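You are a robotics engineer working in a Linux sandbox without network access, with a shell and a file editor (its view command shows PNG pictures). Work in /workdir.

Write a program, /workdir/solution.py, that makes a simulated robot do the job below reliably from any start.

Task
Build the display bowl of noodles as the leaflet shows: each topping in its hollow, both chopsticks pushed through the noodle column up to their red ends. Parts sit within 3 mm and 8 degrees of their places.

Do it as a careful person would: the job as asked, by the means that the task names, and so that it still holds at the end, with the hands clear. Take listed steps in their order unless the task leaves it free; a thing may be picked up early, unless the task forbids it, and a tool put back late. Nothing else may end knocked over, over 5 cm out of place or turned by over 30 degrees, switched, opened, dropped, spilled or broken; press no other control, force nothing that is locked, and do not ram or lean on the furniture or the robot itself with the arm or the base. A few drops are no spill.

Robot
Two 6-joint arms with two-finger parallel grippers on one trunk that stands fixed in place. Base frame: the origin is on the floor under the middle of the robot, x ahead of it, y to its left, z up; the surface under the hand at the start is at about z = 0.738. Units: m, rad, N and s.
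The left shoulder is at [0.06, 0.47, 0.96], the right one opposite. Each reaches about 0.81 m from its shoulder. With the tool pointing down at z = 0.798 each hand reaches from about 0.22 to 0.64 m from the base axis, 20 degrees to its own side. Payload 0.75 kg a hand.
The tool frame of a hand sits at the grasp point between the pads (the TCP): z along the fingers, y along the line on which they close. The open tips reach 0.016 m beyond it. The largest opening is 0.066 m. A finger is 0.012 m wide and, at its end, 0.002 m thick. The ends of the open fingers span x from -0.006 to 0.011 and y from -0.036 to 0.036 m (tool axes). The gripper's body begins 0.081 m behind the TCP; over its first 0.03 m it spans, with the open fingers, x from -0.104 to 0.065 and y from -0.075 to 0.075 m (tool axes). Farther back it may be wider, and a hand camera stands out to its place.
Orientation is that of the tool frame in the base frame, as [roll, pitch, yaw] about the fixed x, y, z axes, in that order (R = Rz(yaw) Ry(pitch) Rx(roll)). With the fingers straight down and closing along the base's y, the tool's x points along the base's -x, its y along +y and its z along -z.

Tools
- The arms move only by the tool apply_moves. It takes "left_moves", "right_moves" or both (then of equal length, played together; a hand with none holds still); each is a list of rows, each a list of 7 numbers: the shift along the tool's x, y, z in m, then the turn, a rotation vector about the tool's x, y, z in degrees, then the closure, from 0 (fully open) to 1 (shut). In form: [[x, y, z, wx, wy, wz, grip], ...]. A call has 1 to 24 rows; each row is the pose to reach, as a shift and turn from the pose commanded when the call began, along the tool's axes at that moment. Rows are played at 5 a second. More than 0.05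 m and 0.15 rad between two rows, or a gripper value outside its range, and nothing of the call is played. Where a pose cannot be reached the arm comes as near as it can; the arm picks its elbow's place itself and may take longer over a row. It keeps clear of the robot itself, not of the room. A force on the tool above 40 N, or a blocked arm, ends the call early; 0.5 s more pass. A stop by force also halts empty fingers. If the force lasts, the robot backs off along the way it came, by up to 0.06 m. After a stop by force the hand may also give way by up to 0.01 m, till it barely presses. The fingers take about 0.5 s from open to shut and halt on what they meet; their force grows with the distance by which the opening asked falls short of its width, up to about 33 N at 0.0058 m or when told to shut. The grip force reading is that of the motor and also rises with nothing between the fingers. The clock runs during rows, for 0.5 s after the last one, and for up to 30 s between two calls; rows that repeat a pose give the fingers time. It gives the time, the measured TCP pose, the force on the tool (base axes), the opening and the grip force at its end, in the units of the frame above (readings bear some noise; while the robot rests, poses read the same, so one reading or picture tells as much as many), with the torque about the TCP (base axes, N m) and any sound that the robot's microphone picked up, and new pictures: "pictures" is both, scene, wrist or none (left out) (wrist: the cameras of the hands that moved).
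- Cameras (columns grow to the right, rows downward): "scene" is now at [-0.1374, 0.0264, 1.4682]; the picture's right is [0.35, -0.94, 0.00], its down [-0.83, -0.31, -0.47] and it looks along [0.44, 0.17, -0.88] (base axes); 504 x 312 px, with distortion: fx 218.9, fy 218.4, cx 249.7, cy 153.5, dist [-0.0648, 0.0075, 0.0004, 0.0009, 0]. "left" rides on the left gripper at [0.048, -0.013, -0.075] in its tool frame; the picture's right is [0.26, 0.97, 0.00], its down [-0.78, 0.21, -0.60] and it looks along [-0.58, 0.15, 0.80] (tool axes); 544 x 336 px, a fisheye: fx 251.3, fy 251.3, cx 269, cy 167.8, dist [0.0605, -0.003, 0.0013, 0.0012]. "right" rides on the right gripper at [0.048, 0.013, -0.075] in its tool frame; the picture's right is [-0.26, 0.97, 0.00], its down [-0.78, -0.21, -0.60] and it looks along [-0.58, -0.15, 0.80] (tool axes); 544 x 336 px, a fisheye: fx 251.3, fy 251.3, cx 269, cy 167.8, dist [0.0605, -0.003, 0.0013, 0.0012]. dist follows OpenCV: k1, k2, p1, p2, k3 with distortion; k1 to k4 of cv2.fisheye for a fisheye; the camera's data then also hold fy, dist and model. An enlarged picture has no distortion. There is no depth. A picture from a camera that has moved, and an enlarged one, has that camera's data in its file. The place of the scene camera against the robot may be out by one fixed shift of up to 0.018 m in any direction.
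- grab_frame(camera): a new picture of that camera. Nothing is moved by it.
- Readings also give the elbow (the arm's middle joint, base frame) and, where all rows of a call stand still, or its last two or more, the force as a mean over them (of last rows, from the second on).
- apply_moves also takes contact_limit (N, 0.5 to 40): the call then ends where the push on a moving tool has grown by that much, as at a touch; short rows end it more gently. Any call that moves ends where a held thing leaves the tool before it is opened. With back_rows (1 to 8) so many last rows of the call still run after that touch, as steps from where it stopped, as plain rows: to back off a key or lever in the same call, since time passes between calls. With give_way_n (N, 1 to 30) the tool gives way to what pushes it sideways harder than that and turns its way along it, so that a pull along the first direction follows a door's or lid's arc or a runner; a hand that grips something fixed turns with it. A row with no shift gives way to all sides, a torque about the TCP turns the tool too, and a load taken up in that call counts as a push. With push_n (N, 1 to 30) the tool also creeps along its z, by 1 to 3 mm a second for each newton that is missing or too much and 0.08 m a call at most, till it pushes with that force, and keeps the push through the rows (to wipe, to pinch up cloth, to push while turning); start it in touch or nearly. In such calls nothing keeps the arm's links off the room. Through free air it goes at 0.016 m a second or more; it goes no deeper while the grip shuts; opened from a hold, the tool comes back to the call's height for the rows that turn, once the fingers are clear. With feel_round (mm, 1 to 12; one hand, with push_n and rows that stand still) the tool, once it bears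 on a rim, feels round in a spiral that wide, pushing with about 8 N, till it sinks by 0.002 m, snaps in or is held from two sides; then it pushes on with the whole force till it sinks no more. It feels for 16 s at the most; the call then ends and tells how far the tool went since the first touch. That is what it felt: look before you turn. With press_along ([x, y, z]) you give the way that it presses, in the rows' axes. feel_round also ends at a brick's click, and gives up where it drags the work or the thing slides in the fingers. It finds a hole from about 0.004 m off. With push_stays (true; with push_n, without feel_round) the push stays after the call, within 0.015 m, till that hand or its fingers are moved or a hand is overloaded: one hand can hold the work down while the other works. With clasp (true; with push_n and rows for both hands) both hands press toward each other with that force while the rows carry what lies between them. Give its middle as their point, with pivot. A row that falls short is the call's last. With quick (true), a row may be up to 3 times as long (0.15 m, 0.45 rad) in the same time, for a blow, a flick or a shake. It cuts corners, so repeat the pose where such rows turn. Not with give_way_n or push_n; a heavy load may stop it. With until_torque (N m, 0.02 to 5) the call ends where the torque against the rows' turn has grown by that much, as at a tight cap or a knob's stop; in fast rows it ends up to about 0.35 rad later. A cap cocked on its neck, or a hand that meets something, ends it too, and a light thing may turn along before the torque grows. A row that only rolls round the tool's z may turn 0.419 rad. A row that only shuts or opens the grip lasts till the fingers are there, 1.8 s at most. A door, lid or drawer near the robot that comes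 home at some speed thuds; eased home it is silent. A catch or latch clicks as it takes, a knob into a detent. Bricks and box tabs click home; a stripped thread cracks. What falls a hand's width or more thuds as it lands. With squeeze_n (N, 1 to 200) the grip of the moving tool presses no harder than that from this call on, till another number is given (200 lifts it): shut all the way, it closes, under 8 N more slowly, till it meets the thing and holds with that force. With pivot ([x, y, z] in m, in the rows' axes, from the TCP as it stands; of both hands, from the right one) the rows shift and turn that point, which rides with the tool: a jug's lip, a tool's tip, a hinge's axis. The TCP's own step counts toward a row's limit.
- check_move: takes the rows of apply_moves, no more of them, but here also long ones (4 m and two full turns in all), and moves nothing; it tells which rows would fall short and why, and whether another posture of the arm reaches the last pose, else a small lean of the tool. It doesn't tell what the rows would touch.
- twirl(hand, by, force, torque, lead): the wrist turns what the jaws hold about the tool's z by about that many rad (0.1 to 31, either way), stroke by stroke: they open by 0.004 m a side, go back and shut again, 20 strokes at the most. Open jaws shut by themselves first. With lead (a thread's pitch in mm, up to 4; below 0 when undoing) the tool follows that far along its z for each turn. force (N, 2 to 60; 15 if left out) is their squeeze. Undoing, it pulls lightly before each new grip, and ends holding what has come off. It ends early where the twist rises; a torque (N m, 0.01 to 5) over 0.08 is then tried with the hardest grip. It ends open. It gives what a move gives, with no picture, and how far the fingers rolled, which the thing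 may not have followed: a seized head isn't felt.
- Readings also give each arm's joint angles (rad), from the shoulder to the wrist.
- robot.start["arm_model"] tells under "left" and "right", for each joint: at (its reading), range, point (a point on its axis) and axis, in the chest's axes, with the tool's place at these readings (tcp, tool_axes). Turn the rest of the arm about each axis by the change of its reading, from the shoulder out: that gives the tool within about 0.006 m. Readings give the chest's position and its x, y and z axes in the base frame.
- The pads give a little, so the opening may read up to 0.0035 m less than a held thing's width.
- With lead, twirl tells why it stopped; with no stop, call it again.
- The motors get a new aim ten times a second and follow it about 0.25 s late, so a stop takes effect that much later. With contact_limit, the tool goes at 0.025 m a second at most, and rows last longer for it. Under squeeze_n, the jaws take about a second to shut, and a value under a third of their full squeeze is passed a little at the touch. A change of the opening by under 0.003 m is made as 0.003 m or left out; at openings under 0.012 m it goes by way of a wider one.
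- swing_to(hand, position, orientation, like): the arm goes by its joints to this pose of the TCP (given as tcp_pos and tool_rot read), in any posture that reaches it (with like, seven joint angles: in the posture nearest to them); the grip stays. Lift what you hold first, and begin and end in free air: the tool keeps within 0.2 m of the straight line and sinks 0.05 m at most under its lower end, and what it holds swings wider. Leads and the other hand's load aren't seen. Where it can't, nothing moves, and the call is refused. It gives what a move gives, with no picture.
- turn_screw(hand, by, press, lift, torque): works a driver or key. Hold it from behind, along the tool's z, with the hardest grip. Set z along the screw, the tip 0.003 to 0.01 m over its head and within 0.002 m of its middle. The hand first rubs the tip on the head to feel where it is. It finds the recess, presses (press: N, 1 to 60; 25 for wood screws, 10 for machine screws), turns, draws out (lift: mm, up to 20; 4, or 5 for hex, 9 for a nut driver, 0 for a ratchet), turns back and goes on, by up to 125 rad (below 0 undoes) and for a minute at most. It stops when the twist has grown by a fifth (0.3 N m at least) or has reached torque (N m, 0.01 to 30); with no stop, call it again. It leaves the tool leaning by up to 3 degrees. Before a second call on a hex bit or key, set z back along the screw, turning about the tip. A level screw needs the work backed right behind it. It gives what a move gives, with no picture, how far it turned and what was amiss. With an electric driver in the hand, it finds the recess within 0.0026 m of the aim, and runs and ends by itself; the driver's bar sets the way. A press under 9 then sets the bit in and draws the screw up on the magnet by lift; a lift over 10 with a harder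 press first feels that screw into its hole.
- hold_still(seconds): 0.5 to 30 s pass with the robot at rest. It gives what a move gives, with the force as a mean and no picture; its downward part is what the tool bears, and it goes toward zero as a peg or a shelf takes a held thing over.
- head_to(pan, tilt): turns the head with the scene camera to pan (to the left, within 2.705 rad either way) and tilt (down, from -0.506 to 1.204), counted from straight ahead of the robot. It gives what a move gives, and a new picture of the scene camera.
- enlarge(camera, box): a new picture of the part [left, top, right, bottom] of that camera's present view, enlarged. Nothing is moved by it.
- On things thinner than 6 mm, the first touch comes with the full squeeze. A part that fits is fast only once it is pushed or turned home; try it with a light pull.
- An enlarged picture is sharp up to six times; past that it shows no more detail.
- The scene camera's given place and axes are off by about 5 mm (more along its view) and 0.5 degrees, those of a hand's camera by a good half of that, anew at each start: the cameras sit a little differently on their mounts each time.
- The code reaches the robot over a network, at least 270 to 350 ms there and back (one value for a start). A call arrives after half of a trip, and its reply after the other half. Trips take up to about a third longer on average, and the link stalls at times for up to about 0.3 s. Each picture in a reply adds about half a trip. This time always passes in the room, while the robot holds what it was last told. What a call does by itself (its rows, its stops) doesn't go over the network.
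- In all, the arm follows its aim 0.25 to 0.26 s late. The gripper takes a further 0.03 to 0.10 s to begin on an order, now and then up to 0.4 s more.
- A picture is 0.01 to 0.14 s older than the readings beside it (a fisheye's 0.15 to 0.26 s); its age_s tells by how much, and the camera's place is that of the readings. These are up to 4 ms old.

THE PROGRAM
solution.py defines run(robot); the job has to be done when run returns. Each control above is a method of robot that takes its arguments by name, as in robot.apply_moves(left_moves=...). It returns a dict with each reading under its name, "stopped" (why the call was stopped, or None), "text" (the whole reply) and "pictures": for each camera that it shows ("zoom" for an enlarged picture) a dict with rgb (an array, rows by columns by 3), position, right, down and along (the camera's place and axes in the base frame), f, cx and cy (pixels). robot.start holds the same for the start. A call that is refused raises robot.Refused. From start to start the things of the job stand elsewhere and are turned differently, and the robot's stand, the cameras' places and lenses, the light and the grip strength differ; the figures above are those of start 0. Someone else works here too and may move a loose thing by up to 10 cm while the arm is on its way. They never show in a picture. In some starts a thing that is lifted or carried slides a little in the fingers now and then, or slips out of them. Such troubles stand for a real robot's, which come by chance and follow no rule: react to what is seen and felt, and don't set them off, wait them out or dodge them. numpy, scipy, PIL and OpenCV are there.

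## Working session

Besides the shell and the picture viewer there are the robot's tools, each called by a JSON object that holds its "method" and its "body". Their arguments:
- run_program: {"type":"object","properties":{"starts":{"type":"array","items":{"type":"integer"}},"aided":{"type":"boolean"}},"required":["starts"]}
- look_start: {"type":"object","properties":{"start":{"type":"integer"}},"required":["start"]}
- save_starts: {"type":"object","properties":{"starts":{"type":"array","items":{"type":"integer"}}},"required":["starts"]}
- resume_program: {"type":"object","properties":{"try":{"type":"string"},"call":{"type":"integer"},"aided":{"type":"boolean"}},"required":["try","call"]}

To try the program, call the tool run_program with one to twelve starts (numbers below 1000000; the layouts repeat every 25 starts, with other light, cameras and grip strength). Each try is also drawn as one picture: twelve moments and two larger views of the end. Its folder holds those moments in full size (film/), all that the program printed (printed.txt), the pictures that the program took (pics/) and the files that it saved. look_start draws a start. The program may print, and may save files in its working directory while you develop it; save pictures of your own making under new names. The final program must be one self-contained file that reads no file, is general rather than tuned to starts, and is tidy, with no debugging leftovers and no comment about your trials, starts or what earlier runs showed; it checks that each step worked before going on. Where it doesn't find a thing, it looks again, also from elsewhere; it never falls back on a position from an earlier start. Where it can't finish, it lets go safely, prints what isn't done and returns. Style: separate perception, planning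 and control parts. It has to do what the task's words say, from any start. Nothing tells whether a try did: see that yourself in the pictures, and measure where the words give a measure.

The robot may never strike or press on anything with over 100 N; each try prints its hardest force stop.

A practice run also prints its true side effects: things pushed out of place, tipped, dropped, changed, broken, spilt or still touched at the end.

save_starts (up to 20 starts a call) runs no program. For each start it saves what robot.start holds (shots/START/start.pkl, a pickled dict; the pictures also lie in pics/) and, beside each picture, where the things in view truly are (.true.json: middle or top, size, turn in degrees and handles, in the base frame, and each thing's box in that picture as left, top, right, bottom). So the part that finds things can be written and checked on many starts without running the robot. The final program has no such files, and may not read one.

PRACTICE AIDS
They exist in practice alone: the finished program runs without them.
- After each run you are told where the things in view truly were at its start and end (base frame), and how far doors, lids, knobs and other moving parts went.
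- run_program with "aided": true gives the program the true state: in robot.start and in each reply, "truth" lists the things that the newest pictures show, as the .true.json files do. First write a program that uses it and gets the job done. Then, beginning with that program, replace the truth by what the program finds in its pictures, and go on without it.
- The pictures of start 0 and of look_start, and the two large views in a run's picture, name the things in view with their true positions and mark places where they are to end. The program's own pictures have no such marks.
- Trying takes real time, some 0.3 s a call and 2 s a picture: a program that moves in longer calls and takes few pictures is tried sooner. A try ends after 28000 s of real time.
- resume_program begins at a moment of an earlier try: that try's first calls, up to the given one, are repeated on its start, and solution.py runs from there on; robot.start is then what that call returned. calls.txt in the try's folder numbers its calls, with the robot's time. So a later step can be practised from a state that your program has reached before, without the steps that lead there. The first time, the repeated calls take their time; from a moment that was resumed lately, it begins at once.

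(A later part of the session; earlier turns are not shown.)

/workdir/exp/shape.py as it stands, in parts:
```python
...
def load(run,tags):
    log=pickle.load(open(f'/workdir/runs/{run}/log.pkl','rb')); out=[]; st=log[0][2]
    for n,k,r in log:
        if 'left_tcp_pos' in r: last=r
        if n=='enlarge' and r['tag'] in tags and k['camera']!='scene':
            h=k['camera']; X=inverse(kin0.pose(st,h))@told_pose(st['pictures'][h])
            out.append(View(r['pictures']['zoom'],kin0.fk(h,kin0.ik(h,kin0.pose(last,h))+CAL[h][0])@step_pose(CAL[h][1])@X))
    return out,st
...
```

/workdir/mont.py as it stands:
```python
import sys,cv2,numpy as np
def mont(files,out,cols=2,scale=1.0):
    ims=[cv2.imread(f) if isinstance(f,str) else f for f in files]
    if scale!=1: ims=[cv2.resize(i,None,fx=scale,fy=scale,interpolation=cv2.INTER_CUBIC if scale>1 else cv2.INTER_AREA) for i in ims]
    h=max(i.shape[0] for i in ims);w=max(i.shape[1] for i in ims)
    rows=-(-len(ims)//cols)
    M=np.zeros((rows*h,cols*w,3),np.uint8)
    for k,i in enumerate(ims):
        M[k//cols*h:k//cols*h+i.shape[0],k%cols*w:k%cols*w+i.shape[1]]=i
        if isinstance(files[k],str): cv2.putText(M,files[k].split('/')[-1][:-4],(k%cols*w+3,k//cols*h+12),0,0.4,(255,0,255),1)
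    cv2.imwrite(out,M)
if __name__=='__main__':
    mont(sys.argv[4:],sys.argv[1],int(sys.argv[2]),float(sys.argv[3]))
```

```bash
cd /workdir && cat exp/dev.py; cat src/36_*.py src/44_*.py
```

```text
import pickle, time, traceback, os
np.set_printoptions(precision=2, suppress=True, linewidth=170)
U6 = np.r_[[1e3] * 3, [1 / DEG] * 3]
ALL = {k.name: k for k in KINDS + (RACK, REST, LEAFLET)}


class Rec:
    def __init__(s, robot):
        s.r = robot; s.start = robot.start; s.Refused = robot.Refused; s.log = []; s.n = 0; s.t = 0; s.truth = robot.start.get('truth', [])
    def __getattr__(s, n):
        def f(**k):
            s.n += 1; r = getattr(s.r, n)(**k); s.t = r.get('time', s.t)
            if r.get('truth'): s.truth = r['truth']
            s.log.append((s.n, n, k, {a: b for a, b in r.items() if a not in ('pictures',)})); return r
        return f
    def save(s): pickle.dump(s.log, open('log.pkl', 'wb'))


class Pk(pickle.Pickler):
    def persistent_id(s, o):
        if isinstance(o, Kind): return ('kind', o.name)
        if isinstance(o, Seat): return ('seat', SEATS.index(o))
        if isinstance(o, Rec): return ('robot', 0)
        if isinstance(o, type) and o.__module__ == Kind.__module__: return ('class', o.__name__)


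def dump(o, path):
    with open(path, 'wb') as f: Pk(f).dump(o)


def undump(path, robot=None):
    class Un(pickle.Unpickler):
        def persistent_load(s, p): return {'kind': lambda: ALL[p[1]], 'seat': lambda: SEATS[p[1]], 'robot': lambda: robot, 'class': lambda: globals()[p[1]]}[p[0]]()
    return Un(open(path, 'rb')).load()


REC = [None]
def snap(job, *more):
    dump((REC[0].n, job, more), f'snap{REC[0].n}.pkl')


def drawn(view, items, name):
    im = np.ascontiguousarray(view.rgb[..., ::-1]).clip(0, 255).astype(np.uint8)
    for shape, pose in items:
        for p in view.project(moved(pose, shown_points(view, shape, pose, 200 if shape is not BOWL else 600)[0])):
            cv2.circle(im, (int(round(p[0])), int(round(p[1]))), 1, (255, 255, 0), -1)
    cv2.imwrite(f'v{REC[0].n:04d}_{name}.jpg', im)


def spy(cls, name, after):
    old = getattr(cls, name)
    def new(self, *a, **k):
        r = old(self, *a, **k); after(r, self, *a, **k); return r
    setattr(cls, name, new)


def _light(view):
    v = View.__new__(View); v.__dict__.update(view.__dict__); v._smooth = {}; v._edges = {}; return v


def say(*a): print(f'[{REC[0].n}]', *a)
def keep(name, *o): dump(o, f'd{REC[0].n:04d}_{name}.pkl')
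def r1(v): return '(' + ' '.join(f'{x:.1f}' for x in v) + ')'
def _standing(r, eye, view, thing, scene, reach):
    say(f'  standing {thing.kind.name} {r.support:.2f}', r1(step_between(thing.pose, r.pose) * U6)); drawn(view, [(thing.kind.shape, r.pose)], 'stand')
    keep('stand', _light(view), thing, scene, reach)
def _held(r, eye, views, kind, pose, reach, hidden=None):
    say(f'  held {r.support:.2f}', r1(step_between(pose, r.pose) * U6), 'sd', r1(np.sqrt(np.diag(r.spread)) * U6))
    for k, view in enumerate(views): drawn(view, [(kind.shape, r.pose)], f'held{k}')
    keep('held', [_light(v) for v in views], kind, pose, reach, eye.arm.tool)
def _bowl(r, eye, view, noodles, scene, reach, held=(), level=False):
    say('  bowl', r and (r.support, r1(step_between(scene.bowl, r.pose) * U6)))
    if not r or r.support < 20: drawn(view, [(BOWL, r.pose if r else scene.bowl)], 'bowl'); keep('bowl', _light(view), scene, reach, held)
_fs, _fa = find_seated, find_askew
def find_seated(views, seat, home, hidden):
    r = _fs(views, seat, home, hidden); say(f'  seated {seat.kind.name} {r.support:.2f}', r1(step_between(home, r.pose) * U6))
    for k, view in enumerate(views): drawn(view, [(seat.kind.shape, r.pose)], f'seated{k}')
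    keep('seated', [_light(v) for v in views], seat, home); return r
def find_askew(views, thing, hidden):
    r = _fa(views, thing, hidden); say(f'  askew {r.support:.2f}', r1(step_between(thing.pose, r.pose) * U6)); return r
spy(HandEye, 'find_standing', _standing); spy(HandEye, 'find_held', _held); spy(HandEye, 'find_bowl', _bowl)
spy(HandEye, 'find_fingers', lambda r, eye: say('  fingers', r, eye.arm.model.mount[:3, 3] * 1e3))
spy(Head, 'find_bowl', lambda r, h, sc, *a: say('  head bowl', sc.bowl[:2, 3] * 1e3, round(yaw_of(sc.bowl) / DEG, 1)))
spy(Hands, 'pick', lambda r, h, t: say('  picked', t.thing.kind.name, f'w {h.arm.opening * 1e3:.1f} cost {t.cost:.1f} pitch {np.arcsin(t.hold.tool[2, 0]) / DEG:.0f}', t.seat and SEATS.index(t.seat)))
spy(Hands, 'enter', lambda r, h, seat, mouth, k: say('  enter', k, r, r1(step_between(mouth, h.part) * U6), h.arm.reply[h.side + '_force']))
def _watch(r, h, s):
    m = r[1] @ s.mouth; say('  column', r1(step_between(h.scene.host_of(s), r[1]) * U6), h.held and ('stick', r1(step_between(m, h.part) * U6), 'tip', r1((moved(inverse(m) @ h.part, s.lead) - s.lead) * 1e3)), h.arm.reply[h.side + '_force'])
    drawn(r[0], [(COLUMN.shape, r[1])] + ([(CHOPSTICK.shape, h.part)] if h.held else []), 'column'); keep('column', _light(r[0]), h.scene, h.held and h.part)
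spy(Hands, 'watch_column', _watch)
_ft = find_threaded
def find_threaded(view, scene, home):
    r = _ft(view, scene, home); say(f'  threaded {r.support:.2f}', r1(step_between(home, r.pose) * U6)); drawn(view, [(CHOPSTICK.shape, r.pose)], 'threaded'); return r
spy(Arm, 'play', lambda r, arm, *a, **k: r and say('  CUT', r))
_update = update_scene
def update_scene(scene, chart):
    keep('chart', _light(chart.view), scene); _update(scene, chart); say('  missing', [k.name for k in TONES if scene.missing(k)], len(scene.unseen))
    drawn(chart.view, [(t.kind.shape, t.pose) for t in scene.loose], 'chart')


def before(cls, name, first):
    old = getattr(cls, name)
    def new(self, *a, **k):
        first(self, *a, **k); return old(self, *a, **k)
    setattr(cls, name, new)


def _move(job, t, seats):
    say('MOVE', t.thing.kind.name, t.side, r1(t.thing.pose[:2, 3] * 1e3), [SEATS.index(s) for s in seats], f't={REC[0].t}'); snap(job, t, seats)
before(Job, 'move', _move)
before(Job, 'take_stock', lambda job: snap(job))
before(Hands, 'inspect', lambda h, t: say('INSPECT', t))
before(Hands, 'drag', lambda h, s: say('DRAG', s.side, s.poses[-1][:2, 3] * 1e3, round(yaw_of(s.poses[-1]) / DEG, 1)))
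before(Hands, 'let_go', lambda h: say('  let go', r1((inverse(h.scene.bowl) @ h.part)[:3, 3] * 1e3), h.arm.reply[h.side + '_force']))


def run(robot):
    import sys, contextlib
    REC[0] = r = Rec(robot); t0 = time.time()
    with open('trace.txt', 'w') as f, contextlib.redirect_stdout(f):
        try: experiment(r)
        except Exception: traceback.print_exc(-3, file=f, chain=False)
        finally: r.save()
    print(''.join([l[:110].rstrip() + '; ' for l in open('trace.txt') if l.startswith(('Trouble', 'Traceback', 'Not done', 'Done'))][-6:]), f'calls {r.n} t {r.t} real {time.time() - t0:.0f}')
# ======================================================================================
# Perception: the table and what lies on it
# ======================================================================================

def disc(radius):
    return cv2.getStructuringElement(cv2.MORPH_ELLIPSE, (2 * radius + 1, 2 * radius + 1))


def regions(mask, least):
    """The connected parts of a mask that have at least so many pixels."""
    _, labels, stats, _ = cv2.connectedComponentsWithStats(mask.astype(np.uint8), connectivity=4)
    return [labels == label for label in np.flatnonzero(stats[1:, cv2.CC_STAT_AREA] >= least) + 1]


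def tone_of(colours):
    """Colours as red against green, green against blue, and lightness, all on a log scale."""
    red, green, blue = np.moveaxis(np.log(colours + 10), -1, 0)
    return np.stack([red - green, green - blue, (red + green) / 2], -1)


class TableMap:
    """A view laid flat on the table, a millimetre to the pixel, and where it shows bare table."""
    CORNER = np.array([0.16, -0.72])
    SIZE = (700, 1440)

    def __init__(self, view, height, surely_table, solids=()):
        self.view, self.height = view, height
        self.points = self.place(np.stack(np.meshgrid(*map(np.arange, self.SIZE)), -1))
        coarse = self.points[::4, ::4]
        pixels = view.project(self.points)
        self.picture = view.colours(pixels, 0.6, True)
        self.valid = (view.framed(pixels) & (self.picture.max(-1) > 2)
                      & (cv2.resize(view.blocked(coarse, 4 * MM).astype(np.float32), self.SIZE) == 0))
        light = np.log(cv2.GaussianBlur(self.picture, (0, 0), 1.0) + 20)
        slope = np.sqrt(sum((cv2.Sobel(light, -1, *way) ** 2).sum(-1) for way in ((1, 0), (0, 1)))) / 8
        tint = light - light.mean(-1, keepdims=True)
        sample = self.valid & (inside_by(surely_table, self.points) > 0) & ~self.shadow(solids, 5)
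        if sample.sum() < 3000:
            raise Trouble('the table is not in view')
        plain = self.valid & (slope < 0.012 + 3 * np.median(slope[sample]))
        plain &= light[..., 1] > np.median(light[sample & plain, 1]) - 0.45
        plain &= length(tint - np.median(tint[sample & plain], 0)) < 0.07
        plain = cv2.morphologyEx(plain.astype(np.uint8), cv2.MORPH_OPEN, disc(3))
        self.bare = np.any([np.zeros_like(sample)] + [each for each in regions(plain, 2000)
                                                      if (each & sample).sum() > 1000], 0)
        weight = self.bare[::4, ::4, None].astype(np.float32)
        total = cv2.GaussianBlur(np.dstack([self.picture[::4, ::4] * weight, weight]), (0, 0), 14)
        total += 1e-4 * total.mean((0, 1)) + 1e-12
        self.ground = cv2.resize(total[..., :3] / total[..., 3:], self.SIZE)
        self.tone = tone_of(np.median(self.picture[self.bare], 0)) * [1, 1, 0]

    def place(self, cells):
        flat = self.CORNER + np.asarray(cells) * MM
        return np.concatenate([flat, np.full(flat.shape[:-1] + (1,), self.height)], -1)

    def cells(self, points):
        """The cells at which the view shows points that lie above the table."""
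        eye = self.view.eye
        flat = eye + (points - eye) * ((self.height - eye[2]) / np.minimum(points[..., 2] - eye[2], -MM))[..., None]
        return np.clip(np.round((flat[..., :2] - self.CORNER) / MM), -4000, 4000).astype(np.int32)

    def shadow(self, solids, margin=0):
        """Where the view shows solids."""
        mask = np.zeros(self.valid.shape, np.uint8)
        for solid, pose in solids:
            outline = cv2.convexHull(self.cells(moved(pose, solid.corners)))
            cv2.fillConvexPoly(mask, outline, 1)
            if margin:
                cv2.polylines(mask, [outline], True, 1, 2 * margin)
        return mask > 0

    def shows_gone(self, thing):
        """Whether bare table shows where a thing is thought to be."""
        shadow = self.shadow(thing.solids)
        return self.bare[shadow].sum() > 0.3 * shadow.sum()

    def outline(self, mask):
        """The convex outline of a mask, on the table."""
        corners = cv2.approxPolyDP(cv2.convexHull(cv2.findNonZero(mask.astype(np.uint8))), 2.0, True)
        return self.place(corners[:, 0])[:, :2]


TONES = {
    FISH: (0.09, 0.0, 0.1), BAMBOO: (0.28, 0.58, 0.08), EGG: (0.1, 0.28, 0.1), PORK: (0.15, 0.15, -0.06),
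    CORN: (0.27, 1.4, 0.04), ONION: (-0.33, 0.65, -0.28), MUSHROOM: (0.17, 0.14, -0.52), BUTTER: (0.06, 0.3, 0.26),
    SEAWEED: (0.0, 0.26, -1.1), COLUMN: (0.16, 0.72, 0.05), CHOPSTICK: (1.1, 0.35, -0.5),
    RACK: (0.17, 0.27, 0.07), REST: (0.23, 0.32, 0.05)}
FLAT_AXES = np.eye(3)[:2]
ON_TABLE = np.array([10 * MM, 10 * MM, 1 * MM, 0.3 * DEG, 0.3 * DEG, 20 * DEG])


def lying_poses(kind, height, step):
    """The poses in which a kind may stand, at the table's origin, with its rim moved by a step."""
    count = max(2, round(2 * np.pi / kind.looks * kind.radius / step))
    return [flat_pose(0, 0, height + kind.rest, k * 2 * np.pi / kind.looks / count) for k in range(count)]


class Finder:
    """Finds things on the table: by their colour and outline first, and then by their edges."""

    def __init__(self, chart, scene):
        self.chart, self.scene = chart, scene
        board = [thing for thing in scene.loose if thing.kind is LEAFLET]
        self.shown = chart.valid & ~chart.shadow(scene.solids(scene.loose), 1)
        self.behind = chart.shadow([each for thing in board for each in thing.solids], 3)
        self.behind |= inside_by(scene.top, chart.points) < -0.04 * bool(chart.view.blockers)
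        self.colours = np.maximum(chart.picture / chart.ground, 0)
        tone = tone_of(150 * self.colours) - tone_of(np.full(3, 150))
        shade = (length(tone[..., :2]) < 0.06) & (tone[..., 2] > -0.7) & (tone[..., 2] < 0.03)
        self.filled = cv2.morphologyEx((~chart.bare & ~shade).astype(np.uint8), cv2.MORPH_CLOSE, disc(2)) > 0
        self.filled &= self.shown
        for thing in scene.loose:
            if thing not in board:
                self.account_for(thing)

    def account_for(self, thing):
        """Masks a known thing, but not the places in a holder where a missing part may be."""
        shadow = self.chart.shadow(thing.solids, 1)
        held, slots = HOLDERS.get(thing.kind, (None, []))
        if held and self.scene.missing(held) > 0:
            shadow &= ~self.chart.shadow([each for slot in slots for each in Thing(held, thing.pose @ slot).solids], 3)
        self.shown &= ~shadow
        self.filled &= self.shown

    def cells(self, points, shifts):
        cells = self.chart.cells(points + shifts[:, None])
        return np.clip(cells, 0, np.array(self.chart.SIZE) - 1) @ [1, self.chart.SIZE[0]]

    def look_at(self, kind, pose, shifts):
        """The mean tone of a kind at many shifts, and the shares of it that are filled and shown."""
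        cells = self.cells(moved(pose, kind.shape.filling), shifts)
        shown = self.shown.ravel()[cells]
        count = np.maximum(shown.sum(1), 1)
        mean = np.einsum('sn,snk->sk', shown.astype(np.float32), self.colours.reshape(-1, 3)[cells]) / count[:, None]
        tone = tone_of(150 * mean) - tone_of(np.full(3, 150)) + self.scene.tone
        return tone, self.filled.ravel()[cells].sum(1) / count, shown.mean(1)

    def likeness(self, kind, pose, shifts):
        """How well a kind's colour and outline suit the picture at many shifts."""
        tone, filled, shown = self.look_at(kind, pose, shifts)
        wanted = np.array(TONES[kind])
        off = (tone - wanted) / (np.array([0.1, 0.11, 0.22]) + np.array([0.2, 0.35, 0.1]) * length(wanted))
        around = moved(pose, kind.shape.middle + at_height(ring(kind.shape.radius + 7 * MM), 0))
        crowded = self.filled.ravel()[self.cells(around, shifts)].mean(1) * (kind in TOPPINGS)
        return np.exp(-0.5 * (off ** 2).sum(1)) * filled ** 3 * np.clip(2.5 * shown - 0.9, 0, 1) * (1 - 0.9 * crowded)

    def candidates(self, kind, count):
        """The best fits, with their scores, near the spots that look most like a kind."""
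        stride = int(np.clip(np.ptp(kind.outline, axis=0).min() / 6, 3, 8))
        chosen = (self.filled & ~self.behind)[::stride, ::stride]
        spots = self.chart.points[::stride, ::stride][chosen]
        if not len(spots):
            return []
        eye = self.chart.view.eye
        poses = lying_poses(kind, self.scene.table, 9 * MM + kind.radius / 20)
        middles = [moved(pose, kind.shape.filling.mean(0) * [1, 1, 0.6]) for pose in poses]
        shifts = [eye + (spots - eye) * (eye[2] - at[2]) / (eye[2] - self.scene.table) - at for at in middles]
        scores = np.array([self.likeness(kind, *each) for each in zip(poses, shifts)])
        found = []
        while len(found) < count and scores.max() > 0.1:
            best, spot = np.unravel_index(scores.argmax(), scores.shape)
            near = length(spots - spots[spot]) < np.clip(1.2 * kind.radius, 20 * MM, 40 * MM)
            likely = np.flatnonzero(scores[:, near].max(1) > 0.45 * scores[best, spot])
            starts = [shifted(poses[k], np.average(shifts[k][near], 0, scores[k, near] ** 8)) for k in likely]
            found.append(self.refined(kind, starts))
            covered = self.chart.shadow(found[-1][1].solids, 6)[::stride, ::stride][chosen]
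            scores[:, near | covered] = 0
        return found

    def hinted(self, kind):
        """Fits where a holder has to stand for what it holds, or the other way round."""
        poses = []
        for (holder, (held, slots)), thing in itertools.product(HOLDERS.items(), self.scene.loose):
            if (kind, thing.kind) in ((holder, held), (held, holder)):
                poses += [thing.pose @ (slot if kind is held else inverse(slot)) for slot in slots]
        return [self.refined(kind, [pose]) for pose in poses]

    def refined(self, kind, starts):
        view, shape = self.chart.view, kind.shape
        hidden = self.scene.screen(Thing(kind, starts[0]), 30 * MM)
        if kind not in TOPPINGS:
            turns = [flat_pose(0, 0, 0, k * (3.3 * MM / kind.radius + 0.017)) for k in (-1, 0, 1)]
            starts = [start @ pose_of(shape.middle) @ each @ pose_of(-shape.middle) for start in starts for each in turns]
        shifts = shift_grid(6 * MM + 0.25 * min(shape.radius, 50 * MM), 1.5 * MM, FLAT_AXES)
        fit = search_edges([view], shape, starts, shifts, 1.2 * MM, ON_TABLE, hidden, 2 if kind in TOPPINGS else 3)
        own = [(solid, fit.pose) for solid in shape.solids]
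        around = self.chart.shadow(own, 7) & ~self.chart.shadow(own, 3) & self.shown
        clear = 1 - self.filled[around].sum() / (around.sum() + 1) * (kind in TOPPINGS)
        score = fit.support * self.likeness(kind, fit.pose, np.zeros((1, 3)))[0] ** 0.2 * (0.6 + 0.4 * clear)
        return score, Thing(kind, fit.pose)

    def find(self):
        """Adds the missing things to the scene: the tall and the large first, and the surest first."""
        holders, standing = (RACK, REST), (COLUMN, SEAWEED, CHOPSTICK)
        for kinds, least in ((standing, 0.5), (holders, 0.45), (TOPPINGS, 0.55), (KINDS, 0.45), (KINDS + holders, 0.36)):
            found = [each for kind in kinds if self.scene.missing(kind) > 0
                     for each in self.candidates(kind, self.scene.missing(kind) + 4)]
            found += [(1.3 * score, thing) for kind in kinds if self.scene.missing(kind) > 0
                      for score, thing in self.hinted(kind)]
            for score, thing in sorted(found, key=lambda pair: -pair[0]):
                shadow = self.chart.shadow(thing.solids)
                if score > least and self.scene.missing(thing.kind) > 0 and self.filled[shadow].mean() > 0.3:
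                    self.scene.loose.append(thing)
                    self.account_for(thing)


def update_scene(scene, chart):
    """Strikes the things that a chart shows to be gone, adds those that it shows, and notes what stays unseen."""
    scene.loose = [thing for thing in scene.loose if thing.kind is LEAFLET or not chart.shows_gone(thing)]
    Finder(chart, scene).find()
    columns, rows = np.clip(chart.cells(scene.unseen), 0, np.array(chart.SIZE) - 1).T
    unseen = cv2.dilate(chart.bare.astype(np.uint8), disc(3))[rows, columns] == 0
    unseen &= np.min([thing.distance(scene.unseen) for thing in scene.loose], 0) > 12 * MM
    scene.unseen = scene.unseen[unseen & (length(scene.unseen[:, :2] - scene.bowl[:2, 3]) > BOWL_RADIUS - 15 * MM)]


# ======================================================================================
# Planning: drawing the bowl by its rim to where both hands reach into it
# ======================================================================================

HANDY_SPOT = np.array([0.35, 0.03])
HANDY_YAW = -82 * DEG
RIM_GRIP = np.array([131 * MM, 0.0, 6 * MM])
RIM_WIDTH = 8 * MM
RIM_OPENING = 26 * MM
PIVOT_BEHIND = 26 * MM


@dataclass
class Stroke:
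    """The poses that the bowl passes while a hand holds it, and that hand's pose in the bowl's frame."""
    side: str
    tool: np.ndarray
    poses: np.ndarray


def in_bowls_way(scene, goal):
    """The loose things that lie in the bowl's way to a goal, or too near to it there."""
    way = np.linspace(scene.bowl[:2, 3], goal, 8)
    return [thing for thing in scene.loose if thing.distance(way).min() < BOWL_RADIUS + 5 * MM
            or thing.distance(goal) < BOWL_RADIUS + 40 * MM]


def bowl_goal(scene):
    """The spot nearest to the handiest one where the bowl stands safely and clear of the holders."""
    spots = HANDY_SPOT + shift_grid(0.2, 5 * MM, np.eye(2))
    room = np.min([inside_by(scene.top, spots) - 85 * MM] + [
        thing.distance(spots) - BOWL_RADIUS - 25 * MM for thing in scene.loose if not thing.kind.stands_free], 0)
    return spots[(length(spots - HANDY_SPOT) - 10 * np.minimum(room, 0)).argmin()]


def bowl_misses(poses, goal):
    """How far poses of the bowl are from a goal; under 1 is near enough."""
    yaws = np.arctan2(poses[..., 1, 0], poses[..., 0, 0])
    return np.hypot(length(poses[..., :2, 3] - goal) / (20 * MM), wrap(yaws - HANDY_YAW) / (22 * DEG))


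def stroke_poses(bowl, grips, turns, pulls):
    """The bowl's poses along strokes. Held at its rim, it follows like a cart on two wheels."""
    turned = turns[:, None] * np.linspace(0, 1, 9)
    toward = heading(yaw_of(bowl) + grips[:, None] + turned)
    rolled = np.cumsum(np.pad(toward[:, 1:] + toward[:, :-1], ((0, 0), (1, 0), (0, 0))), 1) / 16
    poses = np.tile(bowl, turned.shape + (1, 1))
    poses[..., :3, :3] = about(2, yaw_of(bowl) + turned)
    return shifted(poses, pulls[:, None, None] * rolled + PIVOT_BEHIND * (toward - toward[:, :1]))


def bowl_room(scene, spots):
    """How far the bowl at spots is from the table's edge and from touching anything."""
    rooms = [inside_by(scene.top, spots) - 60 * MM]
    for thing in scene.loose:
        height = (thing.corners[:, 2].max() - scene.table) / MM
        rooms.append(thing.distance(spots) - np.interp(height + 10, *BOWL_PROFILE.T[::-1]) * MM)
    return np.min(rooms, 0)


def next_stroke(scene, models, goal):
    """The stroke that brings the bowl nearest to a goal, or None where none brings it nearer."""
    grips, turns, pulls = np.array(list(itertools.product(
        np.arange(0, 360, 12) * DEG, np.arange(-100, 101, 10) * DEG, np.arange(-45, 166, 15) * MM))).T
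    poses = stroke_poses(scene.bowl, grips, turns, pulls)
    room = bowl_room(scene, poses[..., :2, 3])
    gains = bowl_misses(scene.bowl, goal) - bowl_misses(poses[:, -1], goal) + np.minimum(pulls, 0) / (60 * MM)
    useful = (gains > 0.25) & (room.min(1) >= np.minimum(room[:, 0], 15 * MM) - 1e-6)
    grips, poses, gains = grips[useful], poses[useful], gains[useful]
    around = np.tile(np.eye(4), (len(grips), 1, 1))
    around[:, :3, :3] = about(2, grips)
    relief, best, most = table_relief(scene, 10 * MM, bowl=False), None, -np.inf
    own = Relief([each for thing in scene.in_bowl() for each in thing.solids], scene.table, scene.bowl[:3, 3], 0.3, 2 * MM, 4 * MM)
    for side, half_turn, pitch in itertools.product(SIDES, (-0.5 * np.pi, 0.5 * np.pi), (0, -25 * DEG, 25 * DEG)):
        model = models[side]
        hold = pose_of(RIM_GRIP + UP * 3 * MM * abs(np.sin(pitch)), about(2, half_turn) @ about(1, np.pi + pitch))
        holds = around @ hold @ pose_of(-PAD)
        tools = poses[:, ::2] @ holds[:, None]
        smooth = np.abs(np.diff(model.joints(tools), axis=1)).max((1, 2), initial=0) < 1
        merits = np.where(smooth, gains - 0.5 * posture_costs(model, tools).max(1), -np.inf)
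        points = np.vstack([hand_points(side, round(RIM_OPENING / MM)), fingertip_points(round(RIM_OPENING / MM))])
        for index in np.argsort(-merits)[:200]:
            if merits[index] > most and max(relief.lift(tools[index], points).max(), own.lift(tools[index, 0], points)) < 0:
                best, most = Stroke(side, holds[index], poses[index]), merits[index]
    return best
```

```bash
cd /workdir && cat runs/019_start17/trace.txt | cut -c1-220 | tail -70; ls runs/019_start17
```

```text
[408] MOVE noodle column right (294.5 -221.6) [14] t=0
[413]   standing noodle column 0.71 (0.3 0.5 -1.3 0.1 0.3 3.8)
[415]   picked noodle column w 21.4 cost 0.2 pitch 10 14
[417]   held 0.69 (2.7 0.0 -0.6 -0.0 -0.9 0.4) sd (0.1 0.1 0.2 0.1 0.1 0.2)
[417]   bowl (140, '(-0.9 1.3 0.4 0.3 0.2 0.3)')
[422]   enter 0 True (1.6 0.1 -9.2 -0.1 -0.1 0.4) [15.3, 21.1, -2.8]
[423]   let go (-3.2 9.3 -20.6) [6.7, 9.3, 11.1]
[427]   bowl (185, '(-0.4 0.9 -0.7 0.1 -0.1 0.7)')
[429]   bowl (194, '(0.2 1.0 -0.3 -0.1 0.0 0.6)')
[429]   seated noodle column 0.76 (0.4 -0.4 -0.5 -0.0 -0.2 -1.2)
[429]   askew 0.77 (0.5 -0.4 -0.7 -0.0 -0.3 -1.3)
[429] MOVE chopstick right (563.4 -213.0) [16] t=872.3
[432]   standing chopstick 0.85 (-4.6 -0.3 -4.0 0.4 -0.2 -0.1)
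[435]   picked chopstick w 6.8 cost 4.1 pitch -30 16
[438]   bowl (129, '(-1.7 -0.0 0.3 0.2 0.1 0.7)')
[439]   column (-0.3 0.1 0.1 -0.1 -0.3 1.3) ('stick', '(7.5 -3.2 -1.7 0.3 0.1 -1.2)', 'tip', '(7.5 -1.5 -1.5)') [-7.2, -7.0, 1.2]
[439]   held 0.73 (3.2 0.0 1.8 -0.2 -0.2 -0.3) sd (0.3 0.1 0.2 0.5 0.3 0.3)
[442]   column (-0.0 3.0 0.1 -0.1 -0.4 1.4) ('stick', '(-7.8 -3.0 -1.2 0.4 0.5 -0.9)', 'tip', '(-7.7 -1.7 -0.5)') [-2.2, -1.6, 1.7]
[445]   column (-4.2 -1.6 0.0 -0.0 5.0 0.1) ('stick', '(-75.7 9.9 5.8 0.4 -5.1 -0.3)', 'tip', '(-75.4 10.4 -1.3)') [-7.9, -14.5, 5.4]
[447]   column (-6.0 2.2 -0.0 0.0 -2.3 0.0) ('stick', '(-62.3 9.4 2.8 0.8 2.3 -0.3)', 'tip', '(-62.2 9.7 6.0)') [-9.7, -17.7, 6.5]
[449]   column (3.6 -8.3 -0.0 0.2 1.9 -0.1) ('stick', '(-83.6 21.8 5.4 0.9 -2.0 -0.1)', 'tip', '(-83.5 21.9 2.5)') [-8.3, -18.8, 6.4]
[449]   let go (22.0 20.9 86.2) [-8.3, -18.8, 6.4]
[456]   head bowl [348.43  43.25] -77.7
[457]   column (0.6 -0.4 0.1 -0.2 -0.2 1.6) None [9.0, -3.1, 2.4]
[457]   threaded 0.72 (28.0 0.7 0.6 -0.1 0.6 2.5)
Trouble: the chopstick is not in up to its red end
Traceback (most recent call last):
  File "solution.py", line 2669, in experiment
    job.persist(job.fill, job.next_seat(step))
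    ~~~~~~~~~~~^^^^^^^^^^^^^^^^^^^^^^^^^^^^^^^
  File "solution.py", line 2458, in persist
    self.take_stock()
    ~~~~~~~~~~~~~~~^^
  File "solution.py", line 2665, in stop
    def stop(job): raise SystemError('stop at first trouble')
                   ^^^^^^^^^^^^^^^^^^^^^^^^^^^^^^^^^^^^^^^^^^
SystemError: stop at first trouble
calls.txt
d0413_stand.pkl
d0417_held.pkl
d0429_seated.pkl
d0432_stand.pkl
d0439_column.pkl
d0439_held.pkl
d0442_column.pkl
d0445_column.pkl
d0447_column.pkl
d0449_column.pkl
d0457_column.pkl
film
film.png
log.pkl
pics
printed.txt
snap408.pkl
snap429.pkl
solution.py
trace.txt
v0413_stand.jpg
v0417_held0.jpg
v0429_seated0.jpg
v0429_seated1.jpg
v0432_stand.jpg
v0439_column.jpg
v0439_held0.jpg
v0439_held1.jpg
v0442_column.jpg
v0445_column.jpg
v0447_column.jpg
v0449_column.jpg
v0457_column.jpg
v0457_threaded.jpg
```

```bash
cd /workdir && python3 mont.py /tmp/m.png 2 2 runs/019_start17/v0439_column.jpg runs/019_start17/v0442_column.jpg runs/019_start17/v0445_column.jpg runs/019_start17/v0457_threaded.jpg && python3 - <<'E'
import pickle
L=pickle.load(open('/workdir/runs/019_start17/log.pkl','rb'))
for n,name,k,r in L:
    if n>=429:
        t=[x for x in r.get('truth',[]) or [] if any(w in str(x.get('name','')) for w in('column','chop','bowl'))]
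        print(n,name,len(k.get('right_moves',[])),r.get('time'),r.get('right_tcp_pos'),r.get('right_force'),r.get('right_moment'))
        for x in t: print('     ',{a:b for a,b in x.items() if a!='box'})
E
```

```text
429 enlarge 0 None None None None
      {'name': 'red display bowl', 'centre': [0.352, 0.013, 0.782], 'size': [0.27, 0.27, 0.085], 'yaw': -78.0, 'tilt': 0, 'foot_top_z': [0.739, 0.824]}
430 apply_moves 2 876.5 [0.3293, 0.0065, 0.9466] [4.9, 10.6, -2.8] [0.21, -0.02, 0.09]
      {'name': 'red display bowl', 'centre': [0.352, 0.013, 0.782], 'size': [0.27, 0.27, 0.085], 'yaw': -78.0, 'tilt': 0, 'foot_top_z': [0.739, 0.824]}
431 apply_moves 21 881.7 [0.5447, -0.2609, 0.8134] [2.0, 0.7, 3.9] [-0.09, 0.11, 0.13]
      {'name': 'red display bowl', 'centre': [0.352, 0.013, 0.782], 'size': [0.27, 0.27, 0.085], 'yaw': -78.0, 'tilt': 0, 'foot_top_z': [0.739, 0.824]}
432 enlarge 0 None None None None
      {'name': 'red display bowl', 'centre': [0.352, 0.013, 0.782], 'size': [0.27, 0.27, 0.085], 'yaw': -78.0, 'tilt': 0, 'foot_top_z': [0.739, 0.824]}
      {'name': 'plastic noodle column', 'centre': [0.36, 0.015, 0.857], 'size': [0.036, 0.024, 0.131], 'yaw': -78.0, 'tilt': 0, 'foot_top_z': [0.791, 0.922]}
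433 apply_moves 3 884.2 [0.5459, -0.2532, 0.7976] [-10.4, -3.1, 3.4] [-0.07, 0.23, 0.23]
      {'name': 'red display bowl', 'centre': [0.352, 0.013, 0.782], 'size': [0.27, 0.27, 0.085], 'yaw': -78.0, 'tilt': 0, 'foot_top_z': [0.739, 0.824]}
      {'name': 'plastic noodle column', 'centre': [0.36, 0.015, 0.857], 'size': [0.036, 0.024, 0.131], 'yaw': -78.0, 'tilt': 0, 'foot_top_z': [0.791, 0.922]}
434 apply_moves 5 886.2 [0.5452, -0.254, 0.7692] [2.6, -0.5, 4.3] [-0.05, 0.24, 0.24]
      {'name': 'red display bowl', 'centre': [0.352, 0.013, 0.782], 'size': [0.27, 0.27, 0.085], 'yaw': -78.0, 'tilt': 0, 'foot_top_z': [0.739, 0.824]}
      {'name': 'plastic noodle column', 'centre': [0.36, 0.015, 0.857], 'size': [0.036, 0.024, 0.131], 'yaw': -78.0, 'tilt': 0, 'foot_top_z': [0.791, 0.922]}
435 apply_moves 3 887.8 [0.5455, -0.2536, 0.7695] [1.8, 0.6, 3.5] [-0.14, -0.04, 0.07]
      {'name': 'red display bowl', 'centre': [0.352, 0.013, 0.782], 'size': [0.27, 0.27, 0.085], 'yaw': -78.0, 'tilt': 0, 'foot_top_z': [0.739, 0.824]}
      {'name': 'plastic noodle column', 'centre': [0.36, 0.015, 0.857], 'size': [0.036, 0.024, 0.131], 'yaw': -78.0, 'tilt': 0, 'foot_top_z': [0.791, 0.922]}
436 apply_moves 10 890.7 [0.3875, -0.148, 0.9006] [10.8, 7.5, -3.7] [0.0, -0.27, -0.12]
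      {'name': 'red display bowl', 'centre': [0.352, 0.013, 0.782], 'size': [0.27, 0.27, 0.085], 'yaw': -78.0, 'tilt': 0, 'foot_top_z': [0.739, 0.824]}
      {'name': 'plastic noodle column', 'centre': [0.36, 0.015, 0.857], 'size': [0.036, 0.024, 0.131], 'yaw': -78.0, 'tilt': 0, 'foot_top_z': [0.791, 0.922]}
437 apply_moves 4 892.4 [0.384, -0.1339, 0.8985] [-7.2, -7.0, 1.2] [-0.02, 0.34, 0.07]
      {'name': 'red display bowl', 'centre': [0.352, 0.013, 0.782], 'size': [0.27, 0.27, 0.085], 'yaw': -78.0, 'tilt': 0, 'foot_top_z': [0.739, 0.824]}
      {'name': 'plastic noodle column', 'centre': [0.36, 0.015, 0.857], 'size': [0.036, 0.024, 0.131], 'yaw': -78.0, 'tilt': 0, 'foot_top_z': [0.791, 0.922]}
438 enlarge 0 None None None None
      {'name': 'red display bowl', 'centre': [0.352, 0.013, 0.782], 'size': [0.27, 0.27, 0.085], 'yaw': -78.0, 'tilt': 0, 'foot_top_z': [0.739, 0.824]}
439 enlarge 0 None None None None
      {'name': 'red display bowl', 'centre': [0.352, 0.013, 0.782], 'size': [0.27, 0.27, 0.085], 'yaw': -78.0, 'tilt': 0, 'foot_top_z': [0.739, 0.824]}
440 apply_moves 1 896.5 [0.3839, -0.1255, 0.8966] [-8.5, -6.9, -0.8] [-0.03, -0.29, -0.09]
      {'name': 'red display bowl', 'centre': [0.352, 0.013, 0.782], 'size': [0.27, 0.27, 0.085], 'yaw': -78.0, 'tilt': 0, 'foot_top_z': [0.739, 0.824]}
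441 apply_moves 5 898.5 [0.384, -0.1152, 0.8969] [-2.2, -1.6, 1.7] [-0.07, 0.27, 0.14]
      {'name': 'red display bowl', 'centre': [0.352, 0.013, 0.782], 'size': [0.27, 0.27, 0.085], 'yaw': -78.0, 'tilt': 0, 'foot_top_z': [0.739, 0.824]}
442 enlarge 0 None None None None
      {'name': 'red display bowl', 'centre': [0.352, 0.013, 0.782], 'size': [0.27, 0.27, 0.085], 'yaw': -78.0, 'tilt': 0, 'foot_top_z': [0.739, 0.824]}
443 apply_moves 12 902.5 [0.3768, -0.0798, 0.8973] [-8.4, -8.2, 0.5] [0.0, 0.24, 0.09]
      {'name': 'red display bowl', 'centre': [0.352, 0.013, 0.782], 'size': [0.27, 0.27, 0.085], 'yaw': -78.0, 'tilt': 0, 'foot_top_z': [0.739, 0.824]}
444 apply_moves 12 905.8 [0.3788, -0.0531, 0.9007] [-7.9, -14.5, 5.4] [-0.03, 0.33, 0.1]
      {'name': 'red display bowl', 'centre': [0.353, 0.026, 0.782], 'size': [0.27, 0.27, 0.085], 'yaw': -78.0, 'tilt': 0, 'foot_top_z': [0.739, 0.824]}
445 enlarge 0 None None None None
      {'name': 'red display bowl', 'centre': [0.353, 0.026, 0.782], 'size': [0.27, 0.27, 0.085], 'yaw': -78.0, 'tilt': 0, 'foot_top_z': [0.739, 0.824]}
446 apply_moves 4 908.3 [0.3815, -0.0508, 0.9013] [-9.7, -17.7, 6.5] [0.03, 0.14, 0.12]
      {'name': 'red display bowl', 'centre': [0.353, 0.027, 0.782], 'size': [0.27, 0.27, 0.085], 'yaw': -78.0, 'tilt': 0, 'foot_top_z': [0.739, 0.824]}
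447 enlarge 0 None None None None
      {'name': 'red display bowl', 'centre': [0.353, 0.027, 0.782], 'size': [0.27, 0.27, 0.085], 'yaw': -78.0, 'tilt': 0, 'foot_top_z': [0.739, 0.824]}
448 apply_moves 4 910.8 [0.3824, -0.0467, 0.9021] [-8.3, -18.8, 6.4] [0.13, 0.02, 0.11]
      {'name': 'red display bowl', 'centre': [0.353, 0.03, 0.782], 'size': [0.27, 0.27, 0.085], 'yaw': -78.0, 'tilt': 0, 'foot_top_z': [0.739, 0.824]}
449 enlarge 0 None None None None
      {'name': 'red display bowl', 'centre': [0.353, 0.03, 0.782], 'size': [0.27, 0.27, 0.085], 'yaw': -78.0, 'tilt': 0, 'foot_top_z': [0.739, 0.824]}
450 apply_moves 1 912.7 [0.3817, -0.0469, 0.9017] [1.8, 1.2, -3.4] [0.23, -0.09, -0.09]
      {'name': 'red display bowl', 'centre': [0.353, 0.03, 0.782], 'size': [0.27, 0.27, 0.085], 'yaw': -78.0, 'tilt': 0, 'foot_top_z': [0.739, 0.824]}
451 apply_moves 2 914.2 [0.383, -0.0465, 0.9018] [8.5, 8.5, -0.8] [-0.09, 0.23, 0.15]
      {'name': 'red display bowl', 'centre': [0.353, 0.03, 0.782], 'size': [0.27, 0.27, 0.085], 'yaw': -78.0, 'tilt': 0, 'foot_top_z': [0.739, 0.824]}
452 apply_moves 5 916.1 [0.3847, -0.0461, 0.9369] [1.1, -0.1, -7.1] [0.26, -0.15, -0.14]
      {'name': 'red display bowl', 'centre': [0.353, 0.03, 0.782], 'size': [0.27, 0.27, 0.085], 'yaw': -78.0, 'tilt': 0, 'foot_top_z': [0.739, 0.824]}
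453 apply_moves 12 919.4 [0.436, -0.3362, 0.9923] [12.3, 2.6, 0.5] [0.15, -0.24, -0.06]
      {'name': 'red display bowl', 'centre': [0.353, 0.03, 0.782], 'size': [0.27, 0.27, 0.085], 'yaw': -78.0, 'tilt': 0, 'foot_top_z': [0.739, 0.824]}
454 apply_moves 12 922.7 [0.2611, -0.5685, 1.0492] [9.0, -3.1, 2.4] [0.0, -0.35, 0.0]
      {'name': 'red display bowl', 'centre': [0.353, 0.03, 0.782], 'size': [0.27, 0.27, 0.085], 'yaw': -78.0, 'tilt': 0, 'foot_top_z': [0.739, 0.824]}
455 grab_frame 0 None None None None
      {'name': 'red display bowl', 'centre': [0.353, 0.03, 0.782], 'size': [0.27, 0.27, 0.085], 'yaw': -78.0, 'tilt': 0, 'foot_top_z': [0.739, 0.824]}
456 enlarge 0 None None None None
      {'name': 'red display bowl', 'centre': [0.353, 0.03, 0.782], 'size': [0.27, 0.27, 0.085], 'yaw': -78.0, 'tilt': 0, 'foot_top_z': [0.739, 0.824]}
457 enlarge 0 None None None None
      {'name': 'red display bowl', 'centre': [0.353, 0.03, 0.782], 'size': [0.27, 0.27, 0.085], 'yaw': -78.0, 'tilt': 0, 'foot_top_z': [0.739, 0.824]}
```

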